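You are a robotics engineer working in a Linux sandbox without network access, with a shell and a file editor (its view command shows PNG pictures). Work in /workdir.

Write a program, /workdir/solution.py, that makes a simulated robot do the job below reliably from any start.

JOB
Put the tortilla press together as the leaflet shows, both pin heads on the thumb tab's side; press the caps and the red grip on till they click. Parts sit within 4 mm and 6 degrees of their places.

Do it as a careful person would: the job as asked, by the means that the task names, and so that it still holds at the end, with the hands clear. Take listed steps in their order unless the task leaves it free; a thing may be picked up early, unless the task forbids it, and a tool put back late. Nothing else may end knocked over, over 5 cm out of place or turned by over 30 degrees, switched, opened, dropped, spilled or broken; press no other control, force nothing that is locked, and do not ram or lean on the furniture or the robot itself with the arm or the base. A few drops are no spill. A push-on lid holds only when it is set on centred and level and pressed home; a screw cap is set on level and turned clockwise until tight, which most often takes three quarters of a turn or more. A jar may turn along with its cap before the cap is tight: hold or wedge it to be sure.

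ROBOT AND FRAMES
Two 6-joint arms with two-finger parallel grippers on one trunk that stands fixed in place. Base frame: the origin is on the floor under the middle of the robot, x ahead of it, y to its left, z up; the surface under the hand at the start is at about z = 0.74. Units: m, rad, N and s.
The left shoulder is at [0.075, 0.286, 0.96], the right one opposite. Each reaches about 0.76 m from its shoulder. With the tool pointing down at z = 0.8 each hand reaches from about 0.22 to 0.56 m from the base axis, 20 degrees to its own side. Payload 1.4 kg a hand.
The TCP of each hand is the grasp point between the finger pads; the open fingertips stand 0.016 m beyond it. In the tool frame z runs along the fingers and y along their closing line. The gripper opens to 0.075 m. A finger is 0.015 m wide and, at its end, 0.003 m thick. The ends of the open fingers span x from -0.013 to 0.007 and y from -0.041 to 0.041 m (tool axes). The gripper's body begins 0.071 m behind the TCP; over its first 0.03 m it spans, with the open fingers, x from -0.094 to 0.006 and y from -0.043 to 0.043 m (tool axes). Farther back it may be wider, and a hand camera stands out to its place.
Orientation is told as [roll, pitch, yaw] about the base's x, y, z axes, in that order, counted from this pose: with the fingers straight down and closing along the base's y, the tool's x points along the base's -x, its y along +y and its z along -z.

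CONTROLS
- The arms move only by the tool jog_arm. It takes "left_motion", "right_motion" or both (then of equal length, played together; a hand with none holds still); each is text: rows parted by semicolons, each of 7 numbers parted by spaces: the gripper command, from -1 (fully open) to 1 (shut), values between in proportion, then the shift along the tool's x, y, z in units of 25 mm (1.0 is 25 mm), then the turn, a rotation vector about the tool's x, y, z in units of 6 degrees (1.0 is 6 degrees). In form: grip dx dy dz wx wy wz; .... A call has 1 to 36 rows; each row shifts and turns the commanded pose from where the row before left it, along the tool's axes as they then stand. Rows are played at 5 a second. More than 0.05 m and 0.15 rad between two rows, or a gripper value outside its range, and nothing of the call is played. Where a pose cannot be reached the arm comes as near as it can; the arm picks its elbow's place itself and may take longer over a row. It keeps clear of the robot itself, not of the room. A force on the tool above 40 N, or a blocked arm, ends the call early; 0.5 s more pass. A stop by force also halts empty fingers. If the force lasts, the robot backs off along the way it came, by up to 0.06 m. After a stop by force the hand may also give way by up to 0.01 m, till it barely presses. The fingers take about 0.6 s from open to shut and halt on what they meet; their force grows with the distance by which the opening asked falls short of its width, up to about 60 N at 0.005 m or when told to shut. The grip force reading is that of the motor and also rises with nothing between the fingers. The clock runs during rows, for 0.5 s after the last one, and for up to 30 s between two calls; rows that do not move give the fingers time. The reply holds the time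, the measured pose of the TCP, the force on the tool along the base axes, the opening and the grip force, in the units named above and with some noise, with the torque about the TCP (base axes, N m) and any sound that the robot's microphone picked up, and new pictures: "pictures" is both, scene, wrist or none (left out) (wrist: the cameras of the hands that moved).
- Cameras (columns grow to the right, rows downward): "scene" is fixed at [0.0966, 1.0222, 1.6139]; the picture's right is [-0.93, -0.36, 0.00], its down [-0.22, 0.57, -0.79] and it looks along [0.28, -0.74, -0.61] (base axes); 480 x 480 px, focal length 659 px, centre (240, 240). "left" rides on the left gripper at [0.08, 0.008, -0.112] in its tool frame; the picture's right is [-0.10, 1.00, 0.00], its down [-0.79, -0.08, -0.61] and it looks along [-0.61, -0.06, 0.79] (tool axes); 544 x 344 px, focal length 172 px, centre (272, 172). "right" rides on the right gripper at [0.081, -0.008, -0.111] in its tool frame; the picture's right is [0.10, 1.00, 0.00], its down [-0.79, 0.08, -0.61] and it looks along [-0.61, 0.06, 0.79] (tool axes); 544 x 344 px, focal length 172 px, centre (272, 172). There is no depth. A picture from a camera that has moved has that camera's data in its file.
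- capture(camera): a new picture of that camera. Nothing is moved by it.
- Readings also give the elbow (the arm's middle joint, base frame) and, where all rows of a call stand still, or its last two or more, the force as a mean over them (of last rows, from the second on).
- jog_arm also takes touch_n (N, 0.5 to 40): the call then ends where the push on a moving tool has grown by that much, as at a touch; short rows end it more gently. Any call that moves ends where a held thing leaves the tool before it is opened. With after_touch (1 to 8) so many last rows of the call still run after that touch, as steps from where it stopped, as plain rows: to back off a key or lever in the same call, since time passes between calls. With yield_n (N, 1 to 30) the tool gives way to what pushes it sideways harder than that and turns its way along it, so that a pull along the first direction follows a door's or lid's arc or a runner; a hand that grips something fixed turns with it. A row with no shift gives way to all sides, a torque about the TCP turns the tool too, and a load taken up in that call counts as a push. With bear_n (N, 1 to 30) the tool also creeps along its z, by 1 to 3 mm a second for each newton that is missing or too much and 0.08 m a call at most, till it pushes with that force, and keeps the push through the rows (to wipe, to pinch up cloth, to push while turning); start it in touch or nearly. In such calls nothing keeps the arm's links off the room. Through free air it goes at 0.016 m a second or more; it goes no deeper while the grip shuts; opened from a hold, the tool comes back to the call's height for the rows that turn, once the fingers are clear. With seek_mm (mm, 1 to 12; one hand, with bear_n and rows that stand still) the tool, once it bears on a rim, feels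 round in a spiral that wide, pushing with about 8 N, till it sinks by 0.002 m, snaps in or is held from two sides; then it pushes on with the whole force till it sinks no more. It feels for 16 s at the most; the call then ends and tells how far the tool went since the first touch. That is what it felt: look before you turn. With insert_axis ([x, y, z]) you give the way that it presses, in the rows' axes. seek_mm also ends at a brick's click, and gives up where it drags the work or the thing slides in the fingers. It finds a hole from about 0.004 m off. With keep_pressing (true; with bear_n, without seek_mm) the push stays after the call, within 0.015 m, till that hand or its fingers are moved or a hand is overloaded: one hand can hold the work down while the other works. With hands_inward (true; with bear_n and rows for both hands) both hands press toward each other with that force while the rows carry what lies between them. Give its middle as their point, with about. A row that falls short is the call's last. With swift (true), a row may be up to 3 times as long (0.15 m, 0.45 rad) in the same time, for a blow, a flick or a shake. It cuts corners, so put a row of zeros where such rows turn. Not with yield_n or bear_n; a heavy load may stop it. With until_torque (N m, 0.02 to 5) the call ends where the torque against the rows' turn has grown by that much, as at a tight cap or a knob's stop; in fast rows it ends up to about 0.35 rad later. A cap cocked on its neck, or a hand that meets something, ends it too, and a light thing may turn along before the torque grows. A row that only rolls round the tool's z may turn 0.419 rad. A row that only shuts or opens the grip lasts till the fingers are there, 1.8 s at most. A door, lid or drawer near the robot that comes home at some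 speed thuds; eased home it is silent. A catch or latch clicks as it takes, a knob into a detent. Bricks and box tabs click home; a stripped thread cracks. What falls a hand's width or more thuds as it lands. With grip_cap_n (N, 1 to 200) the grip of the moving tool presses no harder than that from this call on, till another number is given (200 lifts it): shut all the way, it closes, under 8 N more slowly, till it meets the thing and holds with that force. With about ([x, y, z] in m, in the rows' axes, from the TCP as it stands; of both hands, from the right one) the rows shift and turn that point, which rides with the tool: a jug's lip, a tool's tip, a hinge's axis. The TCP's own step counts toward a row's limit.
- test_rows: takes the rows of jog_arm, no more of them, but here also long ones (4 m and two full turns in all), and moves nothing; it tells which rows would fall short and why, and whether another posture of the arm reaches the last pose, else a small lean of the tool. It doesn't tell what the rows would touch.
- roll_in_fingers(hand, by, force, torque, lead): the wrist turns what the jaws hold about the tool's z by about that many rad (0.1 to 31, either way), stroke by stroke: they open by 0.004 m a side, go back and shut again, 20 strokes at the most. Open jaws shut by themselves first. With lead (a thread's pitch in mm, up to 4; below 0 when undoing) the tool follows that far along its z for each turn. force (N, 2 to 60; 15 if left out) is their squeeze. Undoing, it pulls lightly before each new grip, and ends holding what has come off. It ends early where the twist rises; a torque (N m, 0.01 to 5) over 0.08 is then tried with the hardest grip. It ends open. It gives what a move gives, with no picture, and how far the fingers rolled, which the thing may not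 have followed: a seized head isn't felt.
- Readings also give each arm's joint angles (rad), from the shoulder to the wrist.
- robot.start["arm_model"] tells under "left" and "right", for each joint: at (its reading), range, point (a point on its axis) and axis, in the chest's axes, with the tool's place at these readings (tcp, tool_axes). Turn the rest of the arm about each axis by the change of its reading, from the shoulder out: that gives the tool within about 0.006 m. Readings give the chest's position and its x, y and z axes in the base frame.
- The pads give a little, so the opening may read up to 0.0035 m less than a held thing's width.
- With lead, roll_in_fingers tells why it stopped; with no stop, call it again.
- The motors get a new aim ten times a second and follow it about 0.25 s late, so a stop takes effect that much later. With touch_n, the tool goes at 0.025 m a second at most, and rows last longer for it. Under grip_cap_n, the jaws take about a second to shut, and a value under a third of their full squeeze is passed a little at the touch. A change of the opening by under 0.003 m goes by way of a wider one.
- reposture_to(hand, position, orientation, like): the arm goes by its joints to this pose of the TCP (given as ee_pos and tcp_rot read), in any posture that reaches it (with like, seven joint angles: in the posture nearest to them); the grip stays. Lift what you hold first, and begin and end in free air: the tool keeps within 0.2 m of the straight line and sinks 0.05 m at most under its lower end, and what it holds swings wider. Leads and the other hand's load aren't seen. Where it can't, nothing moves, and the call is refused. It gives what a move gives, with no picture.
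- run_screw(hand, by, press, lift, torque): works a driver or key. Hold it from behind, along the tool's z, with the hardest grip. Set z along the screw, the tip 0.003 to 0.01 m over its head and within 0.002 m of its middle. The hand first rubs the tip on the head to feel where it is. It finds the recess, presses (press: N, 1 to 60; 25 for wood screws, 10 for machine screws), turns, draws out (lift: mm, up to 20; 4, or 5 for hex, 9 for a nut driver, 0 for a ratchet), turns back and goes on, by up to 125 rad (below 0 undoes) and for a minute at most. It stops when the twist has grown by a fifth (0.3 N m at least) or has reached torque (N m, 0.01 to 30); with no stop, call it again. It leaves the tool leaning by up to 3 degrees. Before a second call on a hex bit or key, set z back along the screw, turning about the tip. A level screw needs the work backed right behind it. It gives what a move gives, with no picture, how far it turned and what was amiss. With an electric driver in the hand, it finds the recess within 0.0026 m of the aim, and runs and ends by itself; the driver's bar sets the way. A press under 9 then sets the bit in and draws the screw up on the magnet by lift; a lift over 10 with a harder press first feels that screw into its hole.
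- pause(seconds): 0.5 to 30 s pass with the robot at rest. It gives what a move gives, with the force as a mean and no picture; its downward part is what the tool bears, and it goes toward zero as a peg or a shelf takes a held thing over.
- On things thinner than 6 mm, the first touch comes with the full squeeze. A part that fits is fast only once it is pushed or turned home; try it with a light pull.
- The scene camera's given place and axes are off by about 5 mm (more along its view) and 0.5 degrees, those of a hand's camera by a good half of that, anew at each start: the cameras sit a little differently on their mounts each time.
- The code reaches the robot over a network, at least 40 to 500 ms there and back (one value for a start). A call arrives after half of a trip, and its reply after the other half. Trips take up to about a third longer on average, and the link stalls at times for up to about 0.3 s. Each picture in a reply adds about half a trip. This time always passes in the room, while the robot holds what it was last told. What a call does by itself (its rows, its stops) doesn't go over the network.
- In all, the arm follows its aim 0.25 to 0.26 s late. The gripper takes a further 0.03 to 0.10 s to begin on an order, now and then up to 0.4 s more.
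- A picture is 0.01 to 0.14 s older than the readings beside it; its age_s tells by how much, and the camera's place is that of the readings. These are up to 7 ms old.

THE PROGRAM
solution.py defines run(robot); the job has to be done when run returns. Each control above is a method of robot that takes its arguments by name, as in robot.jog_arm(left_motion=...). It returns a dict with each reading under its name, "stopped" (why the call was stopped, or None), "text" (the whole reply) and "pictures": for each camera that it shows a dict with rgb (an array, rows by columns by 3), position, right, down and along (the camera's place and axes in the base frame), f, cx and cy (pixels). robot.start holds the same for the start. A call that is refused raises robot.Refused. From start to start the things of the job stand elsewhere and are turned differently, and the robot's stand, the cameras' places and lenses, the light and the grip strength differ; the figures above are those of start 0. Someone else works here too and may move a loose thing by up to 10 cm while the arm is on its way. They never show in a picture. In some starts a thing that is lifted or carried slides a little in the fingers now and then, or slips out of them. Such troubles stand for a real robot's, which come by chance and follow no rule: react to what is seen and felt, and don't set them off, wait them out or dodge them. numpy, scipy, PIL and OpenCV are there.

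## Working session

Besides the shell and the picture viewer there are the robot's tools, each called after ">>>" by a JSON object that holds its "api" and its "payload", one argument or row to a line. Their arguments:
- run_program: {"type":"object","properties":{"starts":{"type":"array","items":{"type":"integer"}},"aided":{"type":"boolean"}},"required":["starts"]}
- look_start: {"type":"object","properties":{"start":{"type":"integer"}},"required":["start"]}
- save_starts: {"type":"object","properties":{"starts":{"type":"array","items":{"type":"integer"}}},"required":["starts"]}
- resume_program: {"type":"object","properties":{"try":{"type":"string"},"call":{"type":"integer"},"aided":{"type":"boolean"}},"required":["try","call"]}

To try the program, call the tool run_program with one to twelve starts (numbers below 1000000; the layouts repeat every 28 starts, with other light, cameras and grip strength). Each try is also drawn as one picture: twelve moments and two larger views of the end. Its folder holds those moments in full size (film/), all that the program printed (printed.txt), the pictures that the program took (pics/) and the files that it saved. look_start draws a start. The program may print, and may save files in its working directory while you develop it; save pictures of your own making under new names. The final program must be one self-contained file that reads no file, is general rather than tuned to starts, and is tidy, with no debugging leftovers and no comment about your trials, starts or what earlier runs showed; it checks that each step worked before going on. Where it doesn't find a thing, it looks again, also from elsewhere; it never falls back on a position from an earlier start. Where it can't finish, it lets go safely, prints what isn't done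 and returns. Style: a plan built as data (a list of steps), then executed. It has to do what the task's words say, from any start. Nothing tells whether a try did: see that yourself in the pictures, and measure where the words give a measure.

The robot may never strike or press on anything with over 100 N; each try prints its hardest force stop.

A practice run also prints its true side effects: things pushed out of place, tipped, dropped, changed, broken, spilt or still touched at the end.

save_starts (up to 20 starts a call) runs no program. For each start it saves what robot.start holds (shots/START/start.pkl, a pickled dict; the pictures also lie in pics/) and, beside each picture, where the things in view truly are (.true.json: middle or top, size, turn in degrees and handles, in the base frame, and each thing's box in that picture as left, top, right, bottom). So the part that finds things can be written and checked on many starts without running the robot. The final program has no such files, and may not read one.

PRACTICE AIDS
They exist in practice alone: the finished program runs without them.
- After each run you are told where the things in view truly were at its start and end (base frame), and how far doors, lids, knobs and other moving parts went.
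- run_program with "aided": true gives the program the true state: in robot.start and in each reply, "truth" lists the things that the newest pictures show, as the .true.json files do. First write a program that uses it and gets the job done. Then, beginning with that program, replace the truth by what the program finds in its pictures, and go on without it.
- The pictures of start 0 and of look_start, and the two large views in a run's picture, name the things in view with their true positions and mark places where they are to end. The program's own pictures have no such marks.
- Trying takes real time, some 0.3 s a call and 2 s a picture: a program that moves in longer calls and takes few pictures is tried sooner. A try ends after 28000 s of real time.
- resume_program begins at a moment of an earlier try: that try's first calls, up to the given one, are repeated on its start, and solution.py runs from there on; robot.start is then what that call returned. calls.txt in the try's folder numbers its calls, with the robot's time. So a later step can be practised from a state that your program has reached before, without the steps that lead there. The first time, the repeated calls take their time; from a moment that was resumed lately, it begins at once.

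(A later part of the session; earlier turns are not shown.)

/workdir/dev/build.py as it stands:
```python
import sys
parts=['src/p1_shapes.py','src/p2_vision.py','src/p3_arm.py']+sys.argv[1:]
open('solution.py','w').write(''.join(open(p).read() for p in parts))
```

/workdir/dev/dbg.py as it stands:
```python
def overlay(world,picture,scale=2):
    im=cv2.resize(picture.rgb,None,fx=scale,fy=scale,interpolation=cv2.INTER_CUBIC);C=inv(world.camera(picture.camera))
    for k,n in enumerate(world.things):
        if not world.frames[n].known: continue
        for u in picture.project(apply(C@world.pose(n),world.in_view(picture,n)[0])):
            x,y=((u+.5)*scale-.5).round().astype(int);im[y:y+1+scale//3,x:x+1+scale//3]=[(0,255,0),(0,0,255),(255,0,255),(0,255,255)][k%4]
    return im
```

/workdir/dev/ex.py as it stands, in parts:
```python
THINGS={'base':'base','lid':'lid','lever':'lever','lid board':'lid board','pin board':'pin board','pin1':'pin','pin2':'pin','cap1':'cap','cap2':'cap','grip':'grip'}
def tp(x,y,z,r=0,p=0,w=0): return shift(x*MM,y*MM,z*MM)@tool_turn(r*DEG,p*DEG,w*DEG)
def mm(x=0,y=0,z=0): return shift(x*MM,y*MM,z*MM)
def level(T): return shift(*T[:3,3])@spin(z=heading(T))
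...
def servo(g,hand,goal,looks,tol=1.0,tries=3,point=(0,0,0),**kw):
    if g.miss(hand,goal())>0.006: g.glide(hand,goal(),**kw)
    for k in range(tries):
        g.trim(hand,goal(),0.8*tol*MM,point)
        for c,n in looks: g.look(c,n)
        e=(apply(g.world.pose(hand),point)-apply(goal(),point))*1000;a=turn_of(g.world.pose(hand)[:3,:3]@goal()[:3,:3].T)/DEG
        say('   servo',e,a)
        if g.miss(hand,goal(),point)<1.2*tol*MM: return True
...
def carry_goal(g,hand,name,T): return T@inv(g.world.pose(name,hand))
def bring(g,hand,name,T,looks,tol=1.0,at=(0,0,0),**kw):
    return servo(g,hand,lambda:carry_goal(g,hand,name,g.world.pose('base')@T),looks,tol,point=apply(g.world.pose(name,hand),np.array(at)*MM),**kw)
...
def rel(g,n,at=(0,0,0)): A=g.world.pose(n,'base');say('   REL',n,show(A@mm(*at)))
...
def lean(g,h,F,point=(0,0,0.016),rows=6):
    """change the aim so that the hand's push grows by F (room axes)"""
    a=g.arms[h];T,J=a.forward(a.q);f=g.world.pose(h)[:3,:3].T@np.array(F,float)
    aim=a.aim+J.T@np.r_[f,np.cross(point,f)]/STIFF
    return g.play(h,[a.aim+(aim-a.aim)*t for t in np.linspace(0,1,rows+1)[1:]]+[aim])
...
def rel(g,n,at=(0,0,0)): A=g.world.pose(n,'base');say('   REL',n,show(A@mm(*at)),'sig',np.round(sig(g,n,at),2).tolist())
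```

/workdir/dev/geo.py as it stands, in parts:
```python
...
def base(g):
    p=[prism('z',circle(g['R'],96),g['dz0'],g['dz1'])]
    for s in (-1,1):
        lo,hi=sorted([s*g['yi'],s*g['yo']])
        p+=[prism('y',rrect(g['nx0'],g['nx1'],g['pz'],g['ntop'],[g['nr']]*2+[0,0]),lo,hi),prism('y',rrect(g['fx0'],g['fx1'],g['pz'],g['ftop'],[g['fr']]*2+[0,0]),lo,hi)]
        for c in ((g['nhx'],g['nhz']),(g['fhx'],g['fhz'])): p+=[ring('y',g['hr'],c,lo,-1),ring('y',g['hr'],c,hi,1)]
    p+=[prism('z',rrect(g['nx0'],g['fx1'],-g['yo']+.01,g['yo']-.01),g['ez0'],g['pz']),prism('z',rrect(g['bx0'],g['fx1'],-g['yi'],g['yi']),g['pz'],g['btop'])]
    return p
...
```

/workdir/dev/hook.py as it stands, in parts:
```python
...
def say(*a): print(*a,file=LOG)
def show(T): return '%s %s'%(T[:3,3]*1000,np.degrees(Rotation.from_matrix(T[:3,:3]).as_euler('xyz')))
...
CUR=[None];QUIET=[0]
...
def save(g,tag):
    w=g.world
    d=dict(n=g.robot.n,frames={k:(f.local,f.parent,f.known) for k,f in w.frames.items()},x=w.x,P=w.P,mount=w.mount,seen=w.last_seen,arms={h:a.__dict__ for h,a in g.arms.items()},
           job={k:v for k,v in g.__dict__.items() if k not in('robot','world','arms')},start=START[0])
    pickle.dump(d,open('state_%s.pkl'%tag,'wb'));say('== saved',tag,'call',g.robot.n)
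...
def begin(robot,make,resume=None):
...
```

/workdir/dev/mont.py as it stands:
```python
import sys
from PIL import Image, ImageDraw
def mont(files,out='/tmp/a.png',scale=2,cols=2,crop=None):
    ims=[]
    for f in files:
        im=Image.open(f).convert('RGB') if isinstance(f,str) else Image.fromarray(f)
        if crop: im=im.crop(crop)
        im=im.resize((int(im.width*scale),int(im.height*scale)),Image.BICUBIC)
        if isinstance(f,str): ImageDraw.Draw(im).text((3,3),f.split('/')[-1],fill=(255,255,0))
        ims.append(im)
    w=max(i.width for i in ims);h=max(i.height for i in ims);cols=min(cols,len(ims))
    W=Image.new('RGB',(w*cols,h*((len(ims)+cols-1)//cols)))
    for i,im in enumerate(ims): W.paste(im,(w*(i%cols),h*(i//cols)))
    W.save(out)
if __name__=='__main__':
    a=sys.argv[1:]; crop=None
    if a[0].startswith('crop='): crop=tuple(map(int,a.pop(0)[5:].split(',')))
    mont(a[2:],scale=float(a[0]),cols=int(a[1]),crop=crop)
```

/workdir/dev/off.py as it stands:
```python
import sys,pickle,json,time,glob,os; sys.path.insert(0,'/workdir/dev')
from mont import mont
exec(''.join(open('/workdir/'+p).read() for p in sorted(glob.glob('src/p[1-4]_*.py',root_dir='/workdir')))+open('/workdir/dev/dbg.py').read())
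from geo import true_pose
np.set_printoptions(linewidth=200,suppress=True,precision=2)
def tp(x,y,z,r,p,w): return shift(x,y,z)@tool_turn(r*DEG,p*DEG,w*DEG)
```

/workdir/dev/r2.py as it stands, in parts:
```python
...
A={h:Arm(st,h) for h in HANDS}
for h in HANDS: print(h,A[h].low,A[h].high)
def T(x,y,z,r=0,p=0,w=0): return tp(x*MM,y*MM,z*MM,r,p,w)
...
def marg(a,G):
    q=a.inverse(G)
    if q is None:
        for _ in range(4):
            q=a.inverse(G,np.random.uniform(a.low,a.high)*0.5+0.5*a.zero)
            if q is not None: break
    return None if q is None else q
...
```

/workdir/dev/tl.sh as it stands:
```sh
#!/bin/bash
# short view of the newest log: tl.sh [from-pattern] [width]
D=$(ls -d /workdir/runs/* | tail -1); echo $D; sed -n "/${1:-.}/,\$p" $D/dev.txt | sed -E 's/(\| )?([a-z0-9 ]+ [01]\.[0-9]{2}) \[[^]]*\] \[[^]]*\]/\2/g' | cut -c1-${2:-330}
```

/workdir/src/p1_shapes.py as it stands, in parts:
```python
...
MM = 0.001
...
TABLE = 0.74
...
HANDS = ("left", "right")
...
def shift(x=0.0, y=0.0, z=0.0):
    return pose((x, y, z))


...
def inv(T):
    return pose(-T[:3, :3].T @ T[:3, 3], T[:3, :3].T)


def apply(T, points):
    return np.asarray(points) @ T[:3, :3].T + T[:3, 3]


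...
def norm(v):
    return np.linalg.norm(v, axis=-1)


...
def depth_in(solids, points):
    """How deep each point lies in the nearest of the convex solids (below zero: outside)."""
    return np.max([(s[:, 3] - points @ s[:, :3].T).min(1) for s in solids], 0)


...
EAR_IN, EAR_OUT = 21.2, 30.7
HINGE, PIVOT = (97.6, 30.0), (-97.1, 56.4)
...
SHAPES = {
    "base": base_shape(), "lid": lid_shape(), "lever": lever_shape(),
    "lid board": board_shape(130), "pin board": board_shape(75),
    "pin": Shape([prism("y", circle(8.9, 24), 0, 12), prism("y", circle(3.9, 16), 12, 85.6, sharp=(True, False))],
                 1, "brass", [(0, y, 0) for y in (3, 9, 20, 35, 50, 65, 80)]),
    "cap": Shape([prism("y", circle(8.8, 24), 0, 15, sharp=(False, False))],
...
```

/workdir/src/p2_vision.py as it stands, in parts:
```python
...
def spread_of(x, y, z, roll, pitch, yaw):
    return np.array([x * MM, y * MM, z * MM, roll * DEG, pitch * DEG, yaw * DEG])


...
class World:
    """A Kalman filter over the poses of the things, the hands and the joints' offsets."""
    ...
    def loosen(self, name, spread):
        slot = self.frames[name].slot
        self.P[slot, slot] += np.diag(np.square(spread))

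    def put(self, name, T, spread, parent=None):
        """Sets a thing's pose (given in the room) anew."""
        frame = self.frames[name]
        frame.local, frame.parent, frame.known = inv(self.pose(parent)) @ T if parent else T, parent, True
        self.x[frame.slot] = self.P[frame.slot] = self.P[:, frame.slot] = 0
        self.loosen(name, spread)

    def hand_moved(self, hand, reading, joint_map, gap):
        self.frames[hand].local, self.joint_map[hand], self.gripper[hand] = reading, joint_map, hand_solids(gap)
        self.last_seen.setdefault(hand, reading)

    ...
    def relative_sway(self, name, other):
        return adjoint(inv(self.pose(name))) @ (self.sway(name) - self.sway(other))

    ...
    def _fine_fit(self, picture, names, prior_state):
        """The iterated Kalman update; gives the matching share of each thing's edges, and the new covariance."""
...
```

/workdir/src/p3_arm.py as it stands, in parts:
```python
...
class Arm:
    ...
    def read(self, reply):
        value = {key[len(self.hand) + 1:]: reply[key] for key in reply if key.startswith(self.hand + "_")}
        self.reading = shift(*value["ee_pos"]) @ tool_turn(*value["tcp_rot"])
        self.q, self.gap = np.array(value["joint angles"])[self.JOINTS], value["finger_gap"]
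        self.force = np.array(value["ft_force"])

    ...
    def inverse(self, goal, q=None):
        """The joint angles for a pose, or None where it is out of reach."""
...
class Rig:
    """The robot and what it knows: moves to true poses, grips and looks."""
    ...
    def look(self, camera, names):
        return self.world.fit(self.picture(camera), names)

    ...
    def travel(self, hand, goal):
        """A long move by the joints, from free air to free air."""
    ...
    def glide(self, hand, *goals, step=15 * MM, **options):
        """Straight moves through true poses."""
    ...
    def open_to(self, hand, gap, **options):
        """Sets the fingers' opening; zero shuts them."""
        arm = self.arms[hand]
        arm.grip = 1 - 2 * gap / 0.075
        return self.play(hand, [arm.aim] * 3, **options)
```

>>> {"api": "resume_program", "payload": {
  "try": "023_start0",
  "call": 435
}}

```text
start 0: the program ran to its end; ended at 575 s after 65 calls; force stops 0; side effects: press cap0 is still touched; picture: runs/025_start0/film.png
truly, at the start (base frame, m): press base middle [0.528, -0.013, 0.775], turned -88.0 degrees; press lid middle [0.519, 0.335, 0.769], turned -81.0 degrees; press lever middle [0.529, 0.212, 0.767], turned -81.0 degrees; brass pin middle [0.442, -0.211, 0.757], turned -179.0 degrees; brass pin middle [0.497, -0.21, 0.757], turned -179.0 degrees; lever grip middle [0.604, -0.204, 0.759], turned -179.0 degrees; pin cap middle [0.55, -0.161, 0.757], turned -179.0 degrees; pin cap middle [0.552, -0.221, 0.757], turned -179.0 degrees; lid board middle [0.516, 0.297, 0.748], turned -81.0 degrees; pin board middle [0.517, -0.205, 0.746], turned -89.0 degrees
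truly, at the end (base frame, m): press base middle [0.342, 0.006, 0.775], turned -88.0 degrees; press lid middle [0.357, 0.006, 0.773], turned -89.0 degrees; press lever middle [0.529, 0.213, 0.767], turned -81.0 degrees; brass pin middle [0.44, 0.009, 0.77], turned 2.0 degrees; brass pin middle [0.497, -0.21, 0.757], turned 4.0 degrees; lever grip middle [0.603, -0.204, 0.759], turned -179.0 degrees; pin cap middle [0.374, 0.053, 0.823], turned -168.0 degrees; pin cap middle [0.551, -0.221, 0.757], turned -179.0 degrees; pin board middle [0.517, -0.205, 0.746], turned -89.0 degrees; lid board middle [0.516, 0.297, 0.748], turned -81.0 degrees; tortilla press leaflet middle [0.782, -0.041, 0.873], turned -91.0 degrees
```

```bash
cd /workdir; dev/tl.sh "gap 15"
```

```text
/workdir/runs/025_start0
454 jog_ r p[ 548.5 -161.9  764.6] gap 15.3 F[-8.0, -2.0, 0.8] 
   455 look right d0.0/0.0 cap1 0.85
456 jog_ r p[ 548.2 -162.4  868.2] gap 15.3 F[-0.4, -0.5, -3.8] 
   457 look right d0.0/0.0 cap1 0.82
458 repo r p[347.   73.7 875.7] gap 15.3 F[1.7, 6.6, -0.1] 
459 jog_ r p[358.9  64.  876.3] gap 15.3 F[4.3, 5.8, -0.2] 
   460 look right d4.9/1.0 cap1 0.91 base 0.74 lid 0.82
461 jog_ r p[358.   56.4 805. ] gap 15.3 F[0.4, 1.4, 2.0] 
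   trim 2 calls 4.4 -> 1.3
   464 look right d2.4/0.5 cap1 0.93 base 0.68 lid 0.65
   servo [ 2.1 -0.9 -2.5] [-0.2 -0.3  0.1]
465 jog_ r p[356.7  58.3 786.2] gap 15.3 F[0.2, 0.0, 4.4] 
466 jog_ r p[357.3  59.4 787.1] gap 32.0 F[0.8, 0.4, 0.3] 
467 jog_ r p[357.6  60.  828.7] gap 32.0 F[-0.5, -0.9, -2.5] 
   468 look right d1.5/0.4 cap1 0.95 base 0.69 lid 0.72
469 jog_ r p[357.7  59.7 888.9] gap 32.0 F[-0.6, -0.8, -3.2] 
   470 look right d1.3/0.3 cap1 0.93 base 0.72 lid 0.81
471 repo r p[ 375.2 -254.8  896.4] gap 32.0 F[3.0, 0.2, 0.6] 
472 jog_ r p[ 381.6 -251.5  897.5] gap 32.0 F[4.2, 0.2, 0.3] 
== saved capdown call 472
473 repo l p[354.4  69.5 863.3] gap 74.6 F[0.7, 0.3, 2.7] 
474 jog_ l p[358.6  64.5 865.8] gap 74.6 F[1.1, -0.4, 2.4] 
475 jog_ l p[358.6  64.6 865.6] gap 35.7 F[-1.4, 0.7, 2.0] 
   476 look left d0.7/0.9 cap1 0.85 base 0.74 lid 0.65
477 jog_ l p[354.   64.3 809.8] gap 35.7 F[0.2, -0.4, 2.3] 
   trim 2 calls 2.2 -> 1.1
   480 look left d1.5/0.2 cap1 0.83 base 0.74 lid 0.66
   servo [ 0.8 -0.6 -1.5] [-0.2 -0.2  0.1]
481 jog_ l p[353.9  65.7 787.8] gap 35.8 F[0.3, -0.6, 3.3] 
   trim 6 calls 3.2 -> 0.9
   488 look left d1.2/0.2 cap1 0.72 base 0.76 lid 0.72
   servo [-1.7  0.5 -0.9] [0.  0.3 0.4]
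   trim 7 calls 2.0 -> 1.2
   496 look left d1.2/0.2 cap1 0.75 base 0.74 lid 0.70
   servo [-1.6  0.2 -0.1] [-0.3  0.3  0.2]
497 jog_ l p[349.5  66.4 788. ] gap 16.9 F[-3.2, 0.2, 1.8] 
   498 look left d0.0/0.0 cap1 0.67
499 jog_ l p[373.9  62.  833.4] gap 16.9 F[-0.5, -1.2, -3.2] 
   500 look left d0.7/0.8 cap1 0.75 base 0.65 lid 0.56
== saved capup call 500
```

```bash
cd /workdir; python3 dev/mont.py 0.7 2 runs/025_start0/ov/476_left.jpg runs/025_start0/ov/496_left.jpg runs/025_start0/ov/498_left.jpg runs/025_start0/ov/500_left.jpg; tail -8 runs/025_start0/calls.txt | cut -c1-700
```

```text
493 568.1 s jog_arm
494 569.5 s jog_arm
495 570.9 s jog_arm
496 571.0 s capture
497 572.6 s jog_arm
498 572.7 s capture
499 574.6 s jog_arm
500 574.7 s capture
```

View /tmp/a.png

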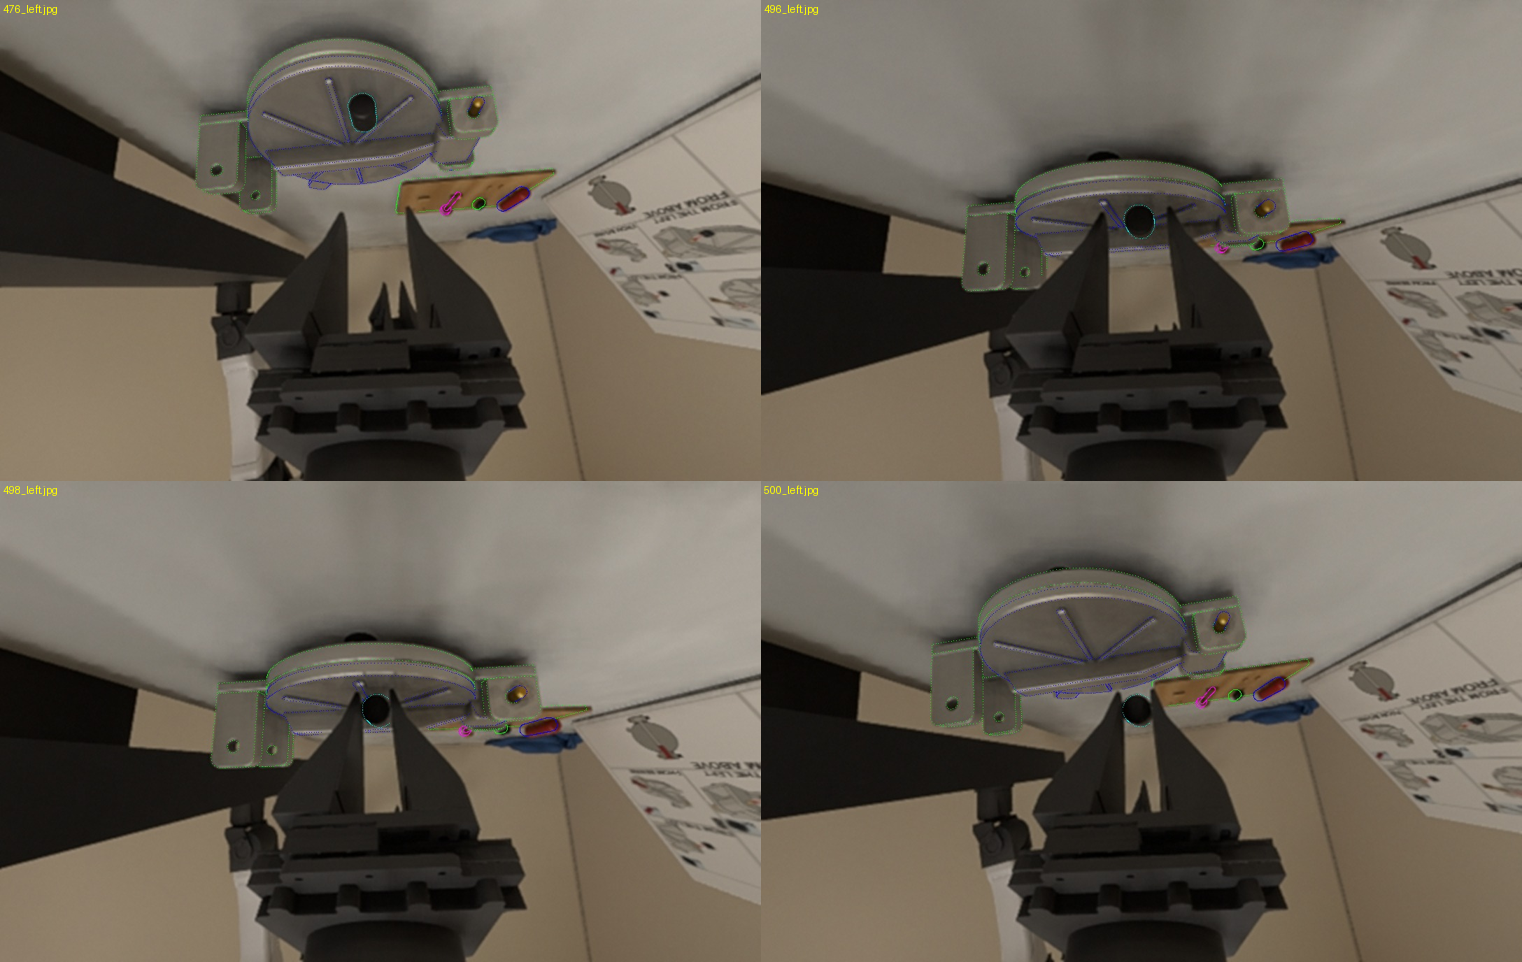

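```bash
cd /workdir
cat >> dev/hook.py <<'EOF'
_play=Rig.play
LAG=[]
def play(self,hand,aims,**o):
    a=self.arms[hand];q0,a0=a.q.copy(),a.aim.copy();r=_play(self,hand,aims,**o)
    LAG.append((CUR[0].n,hand,a0,q0,np.array(aims),a.q.copy(),a.gap,a.force));pickle.dump(LAG[-1],LAGF);LAGF.flush();return r
LAGF=open('lag.pkl','wb')
Rig.play=play
EOF
cat > dev/e13.py <<'EOF'

def run(robot):
    g=begin(robot,lambda r:Rig(r,THINGS),'/workdir/runs/025_start0/state_capup.pkl');w=g.world;P=w.pose;n='cap1'
    w.put('lid',P('base')@mm(.3,0,20.1),spread_of(.5,1,.3,.3,.3,.7),'base');w.loosen('base',spread_of(2,2,0,0,0,1.5));w.loosen('pin1',spread_of(0,2,0,0,0,0))
    T=lambda d:mm(HINGE[0],44-d,HINGE[1]);L=[('left',[n,'pin1','base','lid']),('right',[n,'pin1','base','lid'])]
    g.look(*L[0])
    g.glide('left',carry_goal(g,'left',n,P('base')@mm(z=25)@T(-30)));g.look(*L[0])
    G=lambda d:P('base')@mm(HINGE[0],-EAR_OUT-12+d,HINGE[1])@tp(0,-17,6,0,-45,90)
    g.open_to('right',0.004);g.travel('right',mm(z=50)@G(-30));g.look(*L[1])
    servo(g,'right',lambda:G(-5),L[1:],1.2)
    bring(g,'left',n,T(-12),L[:1],1.0,tries=2);rel(g,n)
    bring(g,'left',n,T(-3),L[:1],0.6,tries=4);rel(g,n);rel(g,'pin1',(0,87,0))
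    g.glide('right',G(2),step=0.003)
    for c in L: g.look(*c)
    save(g,'capat')
    for k in range(4):
        d=-(inv(T(0))@P(n,'base'))[1,3]*1000
        for _ in range(2):
            d=-(inv(T(0))@P(n,'base'))[1,3]*1000;g.glide('left',carry_goal(g,'left',n,P('base')@T(d+2.5)),step=0.001)
        for c in L: g.look(*c)
        rel(g,n);say('   right',show(P('right','base')),'base',show(P('base')))
    save(g,'capon')
    for k in range(10):
        y=P('base')[:3,1]
        lean(g,'right',2*y,rows=3);lean(g,'left',-2*y,point=P(n,'left')[:3,3],rows=3)
        w.loosen('base',spread_of(1,1,0,0,0,.7));w.loosen(n,spread_of(.3,.3,.3,.5,0,.5))
        for c in L: g.look(*c)
        rel(g,n);say('   right',show(P('right','base')),'base',show(P('base')))
EOF
python3 dev/build.py dev/hook.py dev/ex.py dev/e13.py
```

```text
(no output)
```

>>> {"api": "resume_program", "payload": {
  "try": "025_start0",
  "call": 500
}}

```text
start 0: the program ran to its end; ended at 689 s after 111 calls; force stops 0; side effects: press pin0 is still touched; press cap0 is still touched; picture: runs/026_start0/film.png
truly, at the start (base frame, m): press base middle [0.528, -0.013, 0.775], turned -88.0 degrees; press lid middle [0.519, 0.335, 0.769], turned -81.0 degrees; press lever middle [0.529, 0.212, 0.767], turned -81.0 degrees; brass pin middle [0.442, -0.211, 0.757], turned -179.0 degrees; brass pin middle [0.497, -0.21, 0.757], turned -179.0 degrees; lever grip middle [0.604, -0.204, 0.759], turned -179.0 degrees; pin cap middle [0.55, -0.161, 0.757], turned -179.0 degrees; pin cap middle [0.552, -0.221, 0.757], turned -179.0 degrees; lid board middle [0.516, 0.297, 0.748], turned -81.0 degrees; pin board middle [0.517, -0.205, 0.746], turned -89.0 degrees
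truly, at the end (base frame, m): press base middle [0.342, 0.006, 0.775], turned -88.0 degrees; press lid middle [0.357, 0.006, 0.773], turned -89.0 degrees; press lever middle [0.526, 0.227, 0.767], turned -66.0 degrees; brass pin middle [0.439, 0.009, 0.77], turned 3.0 degrees; brass pin middle [0.497, -0.21, 0.757], turned 4.0 degrees; lever grip middle [0.603, -0.204, 0.759], turned -179.0 degrees; pin cap middle [0.439, 0.05, 0.769], turned -180.0 degrees; pin cap middle [0.551, -0.221, 0.757], turned -179.0 degrees; pin board middle [0.517, -0.205, 0.746], turned -89.0 degrees; lid board middle [0.516, 0.296, 0.748], turned -81.0 degrees; tortilla press leaflet middle [0.782, -0.041, 0.873], turned -91.0 degrees
```

```bash
cd /workdir; dev/tl.sh | grep -v " look "
```

```text
/workdir/runs/026_start0
502 jog_ l p[442.8 107.3 803.1] gap 17.4 F[-6.1, -0.1, 0.0] 
504 jog_ r p[ 380.1 -251.1  897.3] gap 4.3 F[2.6, 0.4, -0.4] 
505 repo r p[433.3 -87.6 821.4] gap 4.3 F[-4.6, 0.2, -0.4] 
506 jog_ r p[439.  -82.  825.7] gap 4.3 F[-4.3, -0.1, 1.4] 
508 jog_ r p[446.  -55.9 779.2] gap 4.3 F[0.6, -1.2, 2.2] 
   trim 2 calls 4.3 -> 0.8
   servo [ 0.9  0.3 -0.1] [ 0.1 -0.2  0. ]
512 jog_ l p[436.3  85.6 778.6] gap 17.4 F[0.6, 0.9, 2.4] 
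   trim 7 calls 3.0 -> 0.8
   servo [ 0.7  1.2 -0.8] [1.1 0.  0.3]
   trim 4 calls 1.8 -> 0.3
   servo [-0.  -0.9  0.9] [ 0.3 -0.2  0. ]
   REL cap1 [97.5 55.1 30.9] [ 0.3 -0.2  0. ] sig [0.64, 1.65, 0.42]
526 jog_ l p[437.3  77.1 776.6] gap 17.4 F[-3.7, 1.0, 0.8] 
   trim 12 calls 2.3 -> 2.5
   servo [-1.5  1.4 -3. ] [0.2 0.7 0.4]
   trim 12 calls 3.7 -> 0.7
   servo [ 0.2  0.4 -0.3] [0.3 0.3 0.2]
   REL cap1 [97.8 47.3 29.7] [0.3 0.3 0.2] sig [0.63, 1.54, 0.37]
   REL pin1 [97.5 43.2 30. ] [-0.   0.   0.1] sig [0.42, 0.72, 0.22]
553 jog_ r p[441.7 -47.2 777.5] gap 4.3 F[2.1, -0.5, -2.4] 
== saved capat call 555
556 jog_ l p[439.1  75.7 776.6] gap 16.9 F[1.5, 1.4, 2.1] 
557 jog_ l p[439.4  74.6 775.2] gap 16.9 F[-4.2, 1.7, 1.9] 
   REL cap1 [99.  44.7 29. ] [0.1 0.4 0.5] sig [0.64, 1.47, 0.34]
   right [ 97.  -59.4  36.1] [179.1  44.8 -91.1] base [340.1   4.9 740. ] [0.  0.  3.4]
560 jog_ l p[435.7  71.  774.2] gap 16.8 F[4.3, -1.4, -2.0] 
561 jog_ l p[439.   69.8 775.8] gap 16.8 F[-5.1, 2.8, 0.8] 
   REL cap1 [98.3 39.5 29.4] [-0.1  0.   0.2] sig [0.6, 1.41, 0.32]
   right [ 97.3 -59.5  36.3] [179.3  44.9 -91. ] base [340.1   4.9 740. ] [0.  0.  3.4]
564 jog_ l p[437.5  65.5 777. ] gap 16.8 F[-2.5, 1.0, 0.4] 
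565 jog_ l p[438.1  64.9 775.4] gap 16.8 F[-4.6, 2.1, 2.5] 
   REL cap1 [97.3 35.1 29.3] [0.1 0.6 0.2] sig [0.55, 1.37, 0.31]
   right [ 97.4 -59.6  36.6] [179.4  44.8 -91. ] base [340.1   4.9 740. ] [0.  0.  3.4]
568 jog_ l p[438.8  61.  777.1] gap 16.8 F[3.5, 0.1, -0.2] 
569 jog_ l p[438.4  60.4 775.4] gap 16.8 F[-6.2, 3.3, 4.1] 
   REL cap1 [97.7 30.6 29.5] [-0.   0.2  0. ] sig [0.58, 1.34, 0.31]
   right [ 97.5 -59.4  36.6] [179.4  44.8 -91. ] base [340.1   4.9 740. ] [0.  0.  3.4]
== saved capon call 571
572 jog_ r p[442.3 -46.5 778.7] gap 4.3 F[2.2, -2.1, -1.7] 
573 jog_ l p[438.1  59.3 775.6] gap 16.8 F[-5.7, 4.6, 3.8] 
   REL cap1 [97.6 30.4 29.3] [-0.   0.3  0.3] sig [0.62, 1.35, 0.37]
   right [ 97.6 -59.2  36.8] [179.4  44.9 -91. ] base [340.    4.9 740. ] [0.  0.  3.4]
576 jog_ r p[442.  -45.9 779. ] gap 4.3 F[3.1, -4.6, -2.1]  heard: snap
577 jog_ l p[437.8  58.1 776.1] gap 16.8 F[-6.0, 6.1, 4.0] 
   REL cap1 [97.6 29.7 29.7] [-0.1  0.5  0.3] sig [0.63, 1.35, 0.41]
   right [ 97.6 -59.1  36.9] [179.3  44.9 -91.2] base [339.8   4.9 740. ] [0.  0.  3.4]
580 jog_ r p[441.8 -45.4 779.4] gap 4.3 F[0.4, -6.6, -2.8] 
581 jog_ l p[437.8  57.6 776.4] gap 16.8 F[-6.5, 6.9, 2.2] 
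   REL cap1 [97.3 29.4 29.6] [-0.1  0.5  0.3] sig [0.65, 1.35, 0.42]
   right [ 97.6 -59.   37.3] [179.3  44.7 -91.1] base [339.9   4.9 740. ] [0.  0.  3.4]
584 jog_ r p[441.8 -45.2 779.8] gap 4.3 F[1.0, -8.0, -3.2] 
585 jog_ l p[437.7  56.9 776.7] gap 16.8 F[-5.1, 10.5, 2.6] 
   REL cap1 [97.3 29.2 29.5] [-0.2  0.6  0.3] sig [0.66, 1.36, 0.44]
   right [ 97.6 -58.9  37.4] [179.3  44.7 -91.1] base [339.9   4.7 740. ] [0.  0.  3.4]
588 jog_ r p[441.6 -44.6 780.3] gap 4.3 F[0.1, -10.1, -2.9] 
589 jog_ l p[437.5  55.9 777. ] gap 16.8 F[-4.7, 11.1, 2.1] 
   REL cap1 [96.8 28.6 29.4] [-0.2  0.6  0.3] sig [0.67, 1.35, 0.45]
   right [ 97.5 -59.1  37.6] [179.2  44.6 -91.2] base [340.    4.8 740. ] [0.  0.  3.4]
592 jog_ r p[441.3 -44.2 780.6] gap 4.3 F[1.9, -9.5, -2.8] 
593 jog_ l p[437.5  55.5 777.1] gap 16.8 F[-4.3, 12.8, 1.9] 
   REL cap1 [96.8 28.5 29.3] [-0.4  0.7  0.3] sig [0.68, 1.35, 0.46]
   right [ 97.4 -59.1  37.7] [179.1  44.6 -91.2] base [340.1   4.7 740. ] [0.  0.  3.3]
596 jog_ r p[440.8 -43.8 780.8] gap 4.3 F[1.7, -12.1, -2.6] 
597 jog_ l p[437.4  54.8 777.4] gap 16.8 F[-3.0, 14.6, 3.2] 
   REL cap1 [96.5 28.  29.2] [-0.5  0.7  0.3] sig [0.66, 1.34, 0.47]
   right [ 97.2 -59.3  37.8] [179.   44.6 -91.3] base [340.1   4.7 740. ] [0.  0.  3.3]
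600 jog_ r p[440.6 -43.1 781.1] gap 4.3 F[3.8, -14.1, -3.2] 
601 jog_ l p[437.4  54.2 777.4] gap 16.8 F[-4.1, 15.9, 1.7] 
   REL cap1 [96.8 27.9 29.2] [-0.5  0.7  0.2] sig [0.7, 1.35, 0.48]
   right [ 97.  -59.3  37.8] [179.   44.6 -91.3] base [340.    4.5 740. ] [0.  0.  3.3]
604 jog_ r p[440.3 -42.7 781.3] gap 4.3 F[0.4, -15.0, -3.5] 
605 jog_ l p[437.7  53.3 777.7] gap 16.8 F[-5.8, 18.2, 1.7] 
   REL cap1 [96.7 27.7 29.2] [-0.5  0.7  0.2] sig [0.7, 1.35, 0.49]
   right [ 96.7 -59.3  37.8] [179.   44.5 -91.2] base [339.9   4.5 740. ] [0.  0.  3.3]
608 jog_ r p[439.6 -42.2 781.8] gap 4.3 F[1.3, -18.6, -4.8] 
609 jog_ l p[437.2  52.6 777.9] gap 16.8 F[-4.1, 19.8, 2.3] 
   REL cap1 [96.6 27.6 29.2] [-0.6  0.7  0.2] sig [0.69, 1.34, 0.5]
   right [ 96.7 -59.3  37.8] [178.9  44.4 -91.3] base [339.8   4.4 740. ] [0.  0.  3.3]
```

```bash
cd /workdir
python3 dev/mont.py 1 2 runs/026_start0/film/11*.png runs/026_start0/ov/554_left.jpg
```

```text
(no output)
```

View /tmp/a.png

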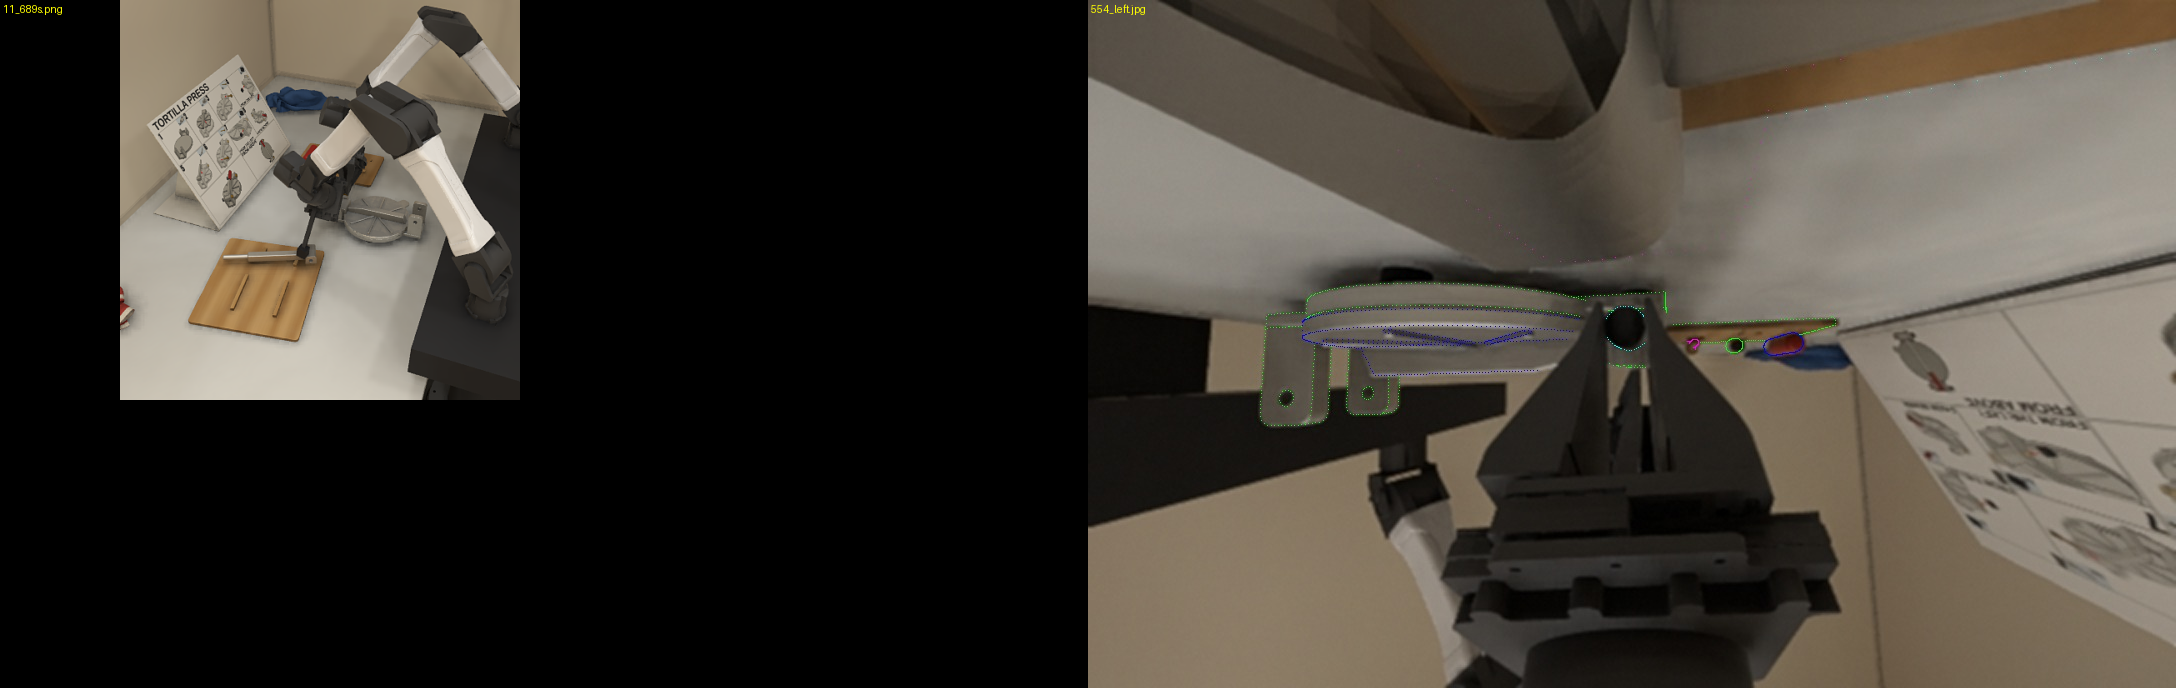

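```bash
cd /workdir; cat > dev/lag.py <<'EOF'
import pickle,numpy as np,sys
np.set_printoptions(linewidth=200,suppress=True,precision=0)
def load(p):
    L=[];f=open(p,'rb')
    while 1:
        try: L.append(pickle.load(f))
        except EOFError: return L
if __name__=='__main__':
  for n,h,a0,q0,aims,q,gap,F in load(sys.argv[1]):
    if int(sys.argv[2])<=n<=int(sys.argv[3]): print(n,h[0],'pull',' '.join('%4.0f'%v for v in (aims[-1]-q0)*1000),'| dq',' '.join('%4.0f'%v for v in (q-q0)*1000),'| lag',' '.join('%4.0f'%v for v in (aims[-1]-q)*1000))
EOF
python3 dev/lag.py runs/026_start0/lag.pkl 500 556; python3 -c "import matplotlib; print(matplotlib.__version__)"
```

```text
502 l pull -223  313 -351  291 -192 -293 | dq -218  293 -335  274 -169 -278 | lag   -5   20  -16   17  -23  -15
504 r pull   -2  -15    6   -9  -15   -9 | dq    0    0    2    0    1    0 | lag   -2  -15    4   -9  -16   -9
506 r pull   -3   12  -22  -36  -39  -12 | dq    0    1   -9  -19  -21   -1 | lag   -3   11  -13  -17  -18  -11
508 r pull   50  140   39 -256  -25   93 | dq   44  126   21 -228  -11   82 | lag    6   14   18  -28  -14   11
509 r pull   13   15   24  -39    3   17 | dq    9   -2   14  -30    0    8 | lag    4   17   10   -9    3    9
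510 r pull    5   18  -13   19    5   -7 | dq    1    2    0    7    2   -1 | lag    4   16  -13   12    3   -6
512 l pull   57   92   15 -117   10   86 | dq   52   68    7 -100    2   79 | lag    5   24    8  -17    8    7
513 l pull   -0   30    3  -27   10   -9 | dq   -2    6    0  -15    0    0 | lag    2   24    3  -12   10   -9
514 l pull    6   26   -8    5   14  -13 | dq    0    8    0    1    0   -7 | lag    6   18   -8    4   14   -6
515 l pull    4  -16  -11    8   17   10 | dq    2   -3    0    0    7    3 | lag    2  -13  -11    8   10    7
516 l pull   -2  -16  -15   15   -9   -8 | dq   -2    0    0    0   -2   -2 | lag   -0  -16  -15   15   -7   -6
517 l pull    4  -22  -18   19  -11    9 | dq    2    0   -1    5    0    4 | lag    2  -22  -17   14  -11    5
518 l pull   -3  -27  -19    8  -15  -10 | dq   -3   -2   -2    0    0   -2 | lag   -0  -25  -17    8  -15   -8
519 l pull    6  -26   -8   -2  -19   -4 | dq    3   -3    0    0    0    0 | lag    3  -23   -8   -2  -19   -4
521 l pull   -5    2    5  -10  -38  -13 | dq   -5    1    2   -1  -21  -10 | lag   -0    1    3   -9  -17   -3
522 l pull   -2   11   -8  -12  -18    0 | dq    0    2    0   -7    0    0 | lag   -2    9   -8   -5  -18    0
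523 l pull   -4   10    3   12  -11   12 | dq   -2    0    0    0    0    1 | lag   -2   10    3   12  -11   11
524 l pull   -3   16    2   17   -9    8 | dq    0    0    3    0    0    2 | lag   -3   16   -1   17   -9    6
526 l pull   22   30  -30  -18  -23   36 | dq   16   11  -16   -2   -8   23 | lag    6   19  -14  -16  -15   13
527 l pull    4   21    4  -26    5   14 | dq    0    1    2  -14    1    5 | lag    4   20    2  -12    4    9
528 l pull    3   25    3    3    9  -10 | dq    0    0    0   -2    0   -2 | lag    3   25    3    5    9   -8
529 l pull   -1   28    7    6   14  -11 | dq   -2    7    7    0    0   -1 | lag    1   21    0    6   14  -10
530 l pull    5  -10  -24   11   18  -13 | dq    2   -3   -5    4    6   -7 | lag    3   -7  -19    7   12   -6
531 l pull    4   -9  -16    8   -3   12 | dq    0    0   -2    0    0    1 | lag    4   -9  -14    8   -3   11
532 l pull   -2  -14    2   -6   -7   17 | dq   -2    0    0    0    0    4 | lag    0  -14    2   -6   -7   13
533 l pull    4  -18  -15    8   -8   -3 | dq    2    0    0    2    0    0 | lag    2  -18  -15    6   -8   -3
534 l pull   -1  -22  -11    6   -5   -5 | dq   -2   -2   -2    8    0   -2 | lag    1  -20   -9   -2   -5   -3
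535 l pull    9  -17    3  -21   -8   -3 | dq    4    0    0  -14    0    0 | lag    5  -17    3   -7   -8   -3
536 l pull   -3  -23    8    6   -9   10 | dq   -2    0    2    2   -2    0 | lag   -1  -23    6    4   -7   10
537 l pull    3  -27    9    7    7   14 | dq    0    0    0    0    2    7 | lag    3  -27    9    7    5    7
538 l pull   -1  -21   10   12   -9  -13 | dq    0   -2    9    0   -2   -2 | lag   -1  -19    1   12   -7  -11
540 l pull    6  -33  -12    5  -10  -17 | dq    2   -8    0    0    0   -7 | lag    4  -25  -12    5  -10  -10
541 l pull   -4    8  -21   14  -14  -11 | dq   -6    1   -4    7    0   -8 | lag    2    7  -17    7  -14   -3
542 l pull   10   15  -18   -9  -18   16 | dq    6    0   -1   -2   -2    5 | lag    4   15  -17   -7  -16   11
543 l pull   -4   21  -21   -8  -16    5 | dq   -4    2    0    0    0    0 | lag   -0   19  -21   -8  -16    5
544 l pull    5   22  -15  -13   -4   12 | dq    0    0    0    0    0    0 | lag    5   22  -15  -13   -4   12
545 l pull    8   27   -8  -17    1   15 | dq    2    4    0   -7    0    0 | lag    6   23   -8  -10    1   15
546 l pull   -2   -4   -1    1    3   19 | dq   -4   -2    0    0    0   14 | lag    2   -2   -1    1    3    5
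547 l pull   10   19    1    8   -4  -19 | dq    6    2    0    0    0  -11 | lag    4   17    1    8   -4   -8
548 l pull   -5   23  -16   15    1  -12 | dq   -4    0    0    6    0  -10 | lag   -1   23  -16    9    1   -2
549 l pull    6   27  -18    7   -6   18 | dq    2    1    0    0    0    2 | lag    4   26  -18    7   -6   16
550 l pull   -3   -1  -21   11  -11   21 | dq   -2   -1    0    1    0   10 | lag   -1   -0  -21   10  -11   11
551 l pull    5   -3   -4   -5   -6   -5 | dq    2    0    0   -1    0    0 | lag    3   -3   -4   -4   -6   -5
553 r pull   15  -32   -6  -16    9   34 | dq    9   -3    0   -3    2   26 | lag    6  -29   -6  -13    7    8
556 l pull    8   15    1  -18  -22   11 | dq    2    1    0   -9   -2    2 | lag    6   14    1   -9  -20    9Traceback (most recent call last):
  File "<string>", line 1, in <module>
    import matplotlib; print(matplotlib.__version__)
    ^^^^^^^^^^^^^^^^^
ModuleNotFoundError: No module named 'matplotlib'
```

```bash
cd /workdir; cat > dev/obs.py <<'EOF'
exec(open('/workdir/dev/r2.py').read().split("if __name__")[0].replace("for h in HANDS: print(h,A[h].low,A[h].high)",""))
from scipy.spatial import cKDTree
def box(x0,x1,y,z0,z1,s=8):
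    g=np.stack(np.meshgrid(*[np.linspace(a,b,int((b-a)/s)+2) for a,b in((x0,x1),(-y,y),(z0,z1))]),-1).reshape(-1,3)
    return g[(g[:,0]==x0)|(g[:,0]==x1)|(abs(g[:,1])==y)|(g[:,2]==z0)|(g[:,2]==z1)]
def cloud(gap):
    v=np.random.default_rng(0).normal(size=(150,3));v/=norm(v)[:,None]
    F=[box(-8-0.72*(16-z),7,gap/2+3+0.3*(16-z),z,z+.1) for z in range(-64,17,8)]
    return np.vstack(F+[box(-94,8,50,-105,-64),box(-76,-12,35,-200,-105),v*30+[80,0,-112]])*MM
def dist(TL,gl,TR,gr): return cKDTree(apply(TL,CL[gl])).query(apply(TR,CL[gr]))[0].min()*1000
CL={g:cloud(g) for g in (0,4,8,18,75)}
class Fake(Picture):
    def __init__(s,cam): s.camera=cam;s.f=172;s.centre=np.array([272,172.]);s.size=np.array([544,344])
    def nearest_edges(s,at,n,t): return np.zeros(len(at)),np.full(len(at),.7)
def mm(x=0,y=0,z=0): return shift(x*MM,y*MM,z*MM)
def sigma(hole,TL,gl=0,d=-3):
    w=World({'base':'base','lid':'lid','lever':'lever','pin':'pin'});PIN=mm(hole[0],-EAR_OUT-87+d,hole[1]);TR=PIN@T(0,27,0,0,-25,90)@mm(z=-9)
    w.hand_moved('left',TL,np.eye(6),gl*MM);w.hand_moved('right',TR,np.eye(6),.008)
    w.put('base',np.eye(4),spread_of(2,2,.3,.1,.1,1));w.put('lid',mm(.3,0,20.1),spread_of(1,1,.3,.3,.3,1),'base');w.put('pin',PIN,spread_of(1,2,2,3,0,1),'right')
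    if hole==PIVOT: w.put('lever',mm(hole[0],0,hole[1]),spread_of(1,1,.3,.3,.3,1),'base')
    for c in HANDS:
        p=Fake(c);_,w.P=w._fine_fit(p,[n for n in w.things if w.frames[n].known],w.x.copy())
    J=w.relative_sway('pin','base');J=J[:3]+np.cross(J[3:].T,[0,.087,0]).T;return np.sqrt(np.diag(J@w.P@J.T))*1000
def right_poses(hole):
    PIN=lambda d:mm(hole[0],-EAR_OUT-87+d,hole[1])
    return [(PIN(d)@T(0,27,0,0,-25,90)@mm(z=-9),8) for d in (0,38)]+[(PIN(75)@T(0,-17,6,0,-42,90),4)]
def clear(hole,TL,gl): return [dist(TL,gl,TR,g) for TR,g in right_poses(hole)]
if __name__=='__main__':
    print('run020',clear(HINGE,T(100,37,87,25,-35,0),0),sigma(HINGE,T(100,37,87,25,-35,0)))
    print('run019',clear(HINGE,T(175,65,70,0,-22,0),0),sigma(HINGE,T(175,65,70,0,-22,0)))
    print('run021',clear(HINGE,T(75,75,85,10,-50,10),75),sigma(HINGE,T(75,75,85,10,-50,10),75))
    for hole in (HINGE,PIVOT):
        for TR,g in right_poses(hole): print([marg(A['right'],shift(.345,y,TABLE)@TR) for y in (-.046,.074)])
    parts=[(np.eye(4),SHAPES['base'].solids),(mm(0,0,20),SHAPES['lid'].solids),(mm(-97,0,56),SHAPES['lever'].solids)]
    rng=np.random.default_rng(1)
    for hole in (HINGE,PIVOT):
        def cost(v):
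            TL=T(*v);pts=apply(TL,CL[0])
            if pts[:,2].min()<.05 or pts[:,0].min()<-.175: return 9
            if max(depth_in(s,apply(inv(P),pts)).max() for P,s in parts[:2+(hole==PIVOT)])>-.015: return 9
            if min(clear(hole,TL,0))<28: return 9
            for y in (-.046,.074):
                q=A['left'].inverse(shift(.345,y,TABLE)@TL)
                if q is None or np.minimum(q-A['left'].low,A['left'].high-q).min()<.1: return 9
            s=sigma(hole,TL);return np.hypot(s[0],s[2])
        pop=[];t0=time.time()
        while time.time()-t0<60:
            v=rng.uniform([-150,-60,60,-40,-75,-170],[200,160,150,40,0,40]);c=cost(v)
            if c<9: pop.append((c,v))
        while time.time()-t0<130:
            pop=sorted(pop,key=lambda a:a[0])[:12];v=pop[rng.integers(len(pop))][1]+rng.normal(size=6)*7;pop.append((cost(v),v))
        for c,v in sorted(pop,key=lambda a:a[0])[:6]: print(hole,round(c,2),v.round(),sigma(hole,T(*v)),'cam',apply(T(*v),[.08,0,-.112])*1000)
EOF
OMP_NUM_THREADS=1 python3 dev/obs.py
```

```text
run020 [np.float64(1.2533219768785075), np.float64(0.5279984924170256), np.float64(1.1911427759413589)] [0.58 0.39 0.52]
run019 [np.float64(51.36398881729182), np.float64(13.380435780470842), np.float64(47.81754235899424)] [0.39 1.14 0.96]
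run021 [np.float64(33.336103998376586), np.float64(2.5584835144894162), np.float64(31.24402848037456)] [0.64 0.9  0.46]
[array([ 0.33,  0.68,  1.74,  0.57,  1.16, -1.21]), array([ 0.58,  0.83,  1.47,  0.59,  1.21, -0.95])]
[array([ 0.41,  0.72,  1.68,  0.56,  1.17, -1.12]), array([ 0.64,  0.91,  1.32,  0.64,  1.23, -0.88])]
[array([ 0.29,  0.69,  1.82,  0.38,  0.88, -1.18]), array([ 0.55,  0.81,  1.61,  0.28,  0.96, -0.88])]
[array([ 0.6 ,  0.04,  2.56,  0.29,  1.21, -0.92]), array([ 0.92,  0.3 ,  2.24,  0.24,  1.31, -0.6 ])]
[array([ 0.73,  0.12,  2.48,  0.25,  1.25, -0.8 ]), array([ 0.99,  0.4 ,  2.11,  0.27,  1.34, -0.54])]
[array([ 0.55,  0.06,  2.67, -0.03,  0.96, -0.88]), array([ 0.9 ,  0.31,  2.39, -0.17,  1.14, -0.54])]
(97.6, 30.0) 0.7 [-34. -71. 105.  -1. -64. -87.] [0.58 0.55 0.4 ] cam [-39.04  64.68  81.32]
(97.6, 30.0) 0.71 [-33. -71. 107.   2. -62. -85.] [0.57 0.55 0.41] cam [-48.74  64.74  88.53]
(97.6, 30.0) 0.71 [-26. -67. 119.  -5. -66. -77.] [0.57 0.56 0.42] cam [-46.14  66.35  90.57]
(97.6, 30.0) 0.71 [-35. -51. 130. -29. -73. -60.] [0.59 0.56 0.4 ] cam [-47.31  77.22  81.81]
(97.6, 30.0) 0.71 [-38. -72. 112.  -5. -64. -81.] [0.58 0.53 0.41] cam [-49.1   62.94  89.74]
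(97.6, 30.0) 0.71 [-40. -51. 125. -13. -72. -68.] [0.59 0.55 0.39] cam [-65.48  77.09  81.56]
(-97.1, 56.4) 0.75 [115. -54. 111. -42. -58. -63.] [0.64 0.54 0.39] cam [131.05  80.92  87.31]
(-97.1, 56.4) 0.75 [108. -40. 111. -41. -54. -58.] [0.64 0.53 0.4 ] cam [109.45  96.86  96.43]
(-97.1, 56.4) 0.75 [107. -50. 113. -40. -63. -62.] [0.63 0.53 0.41] cam [116.46  83.65  80.58]
(-97.1, 56.4) 0.75 [108. -43. 128. -27. -69. -73.] [0.64 0.57 0.39] cam [121.56  88.72  89.66]
(-97.1, 56.4) 0.75 [ 97. -46. 109. -37. -52. -59.] [0.64 0.53 0.4 ] cam [ 92.21  91.27 100.33]
(-97.1, 56.4) 0.75 [110. -33. 129. -35. -66. -63.] [0.64 0.58 0.4 ] cam [115.41  99.78  92.  ]
```

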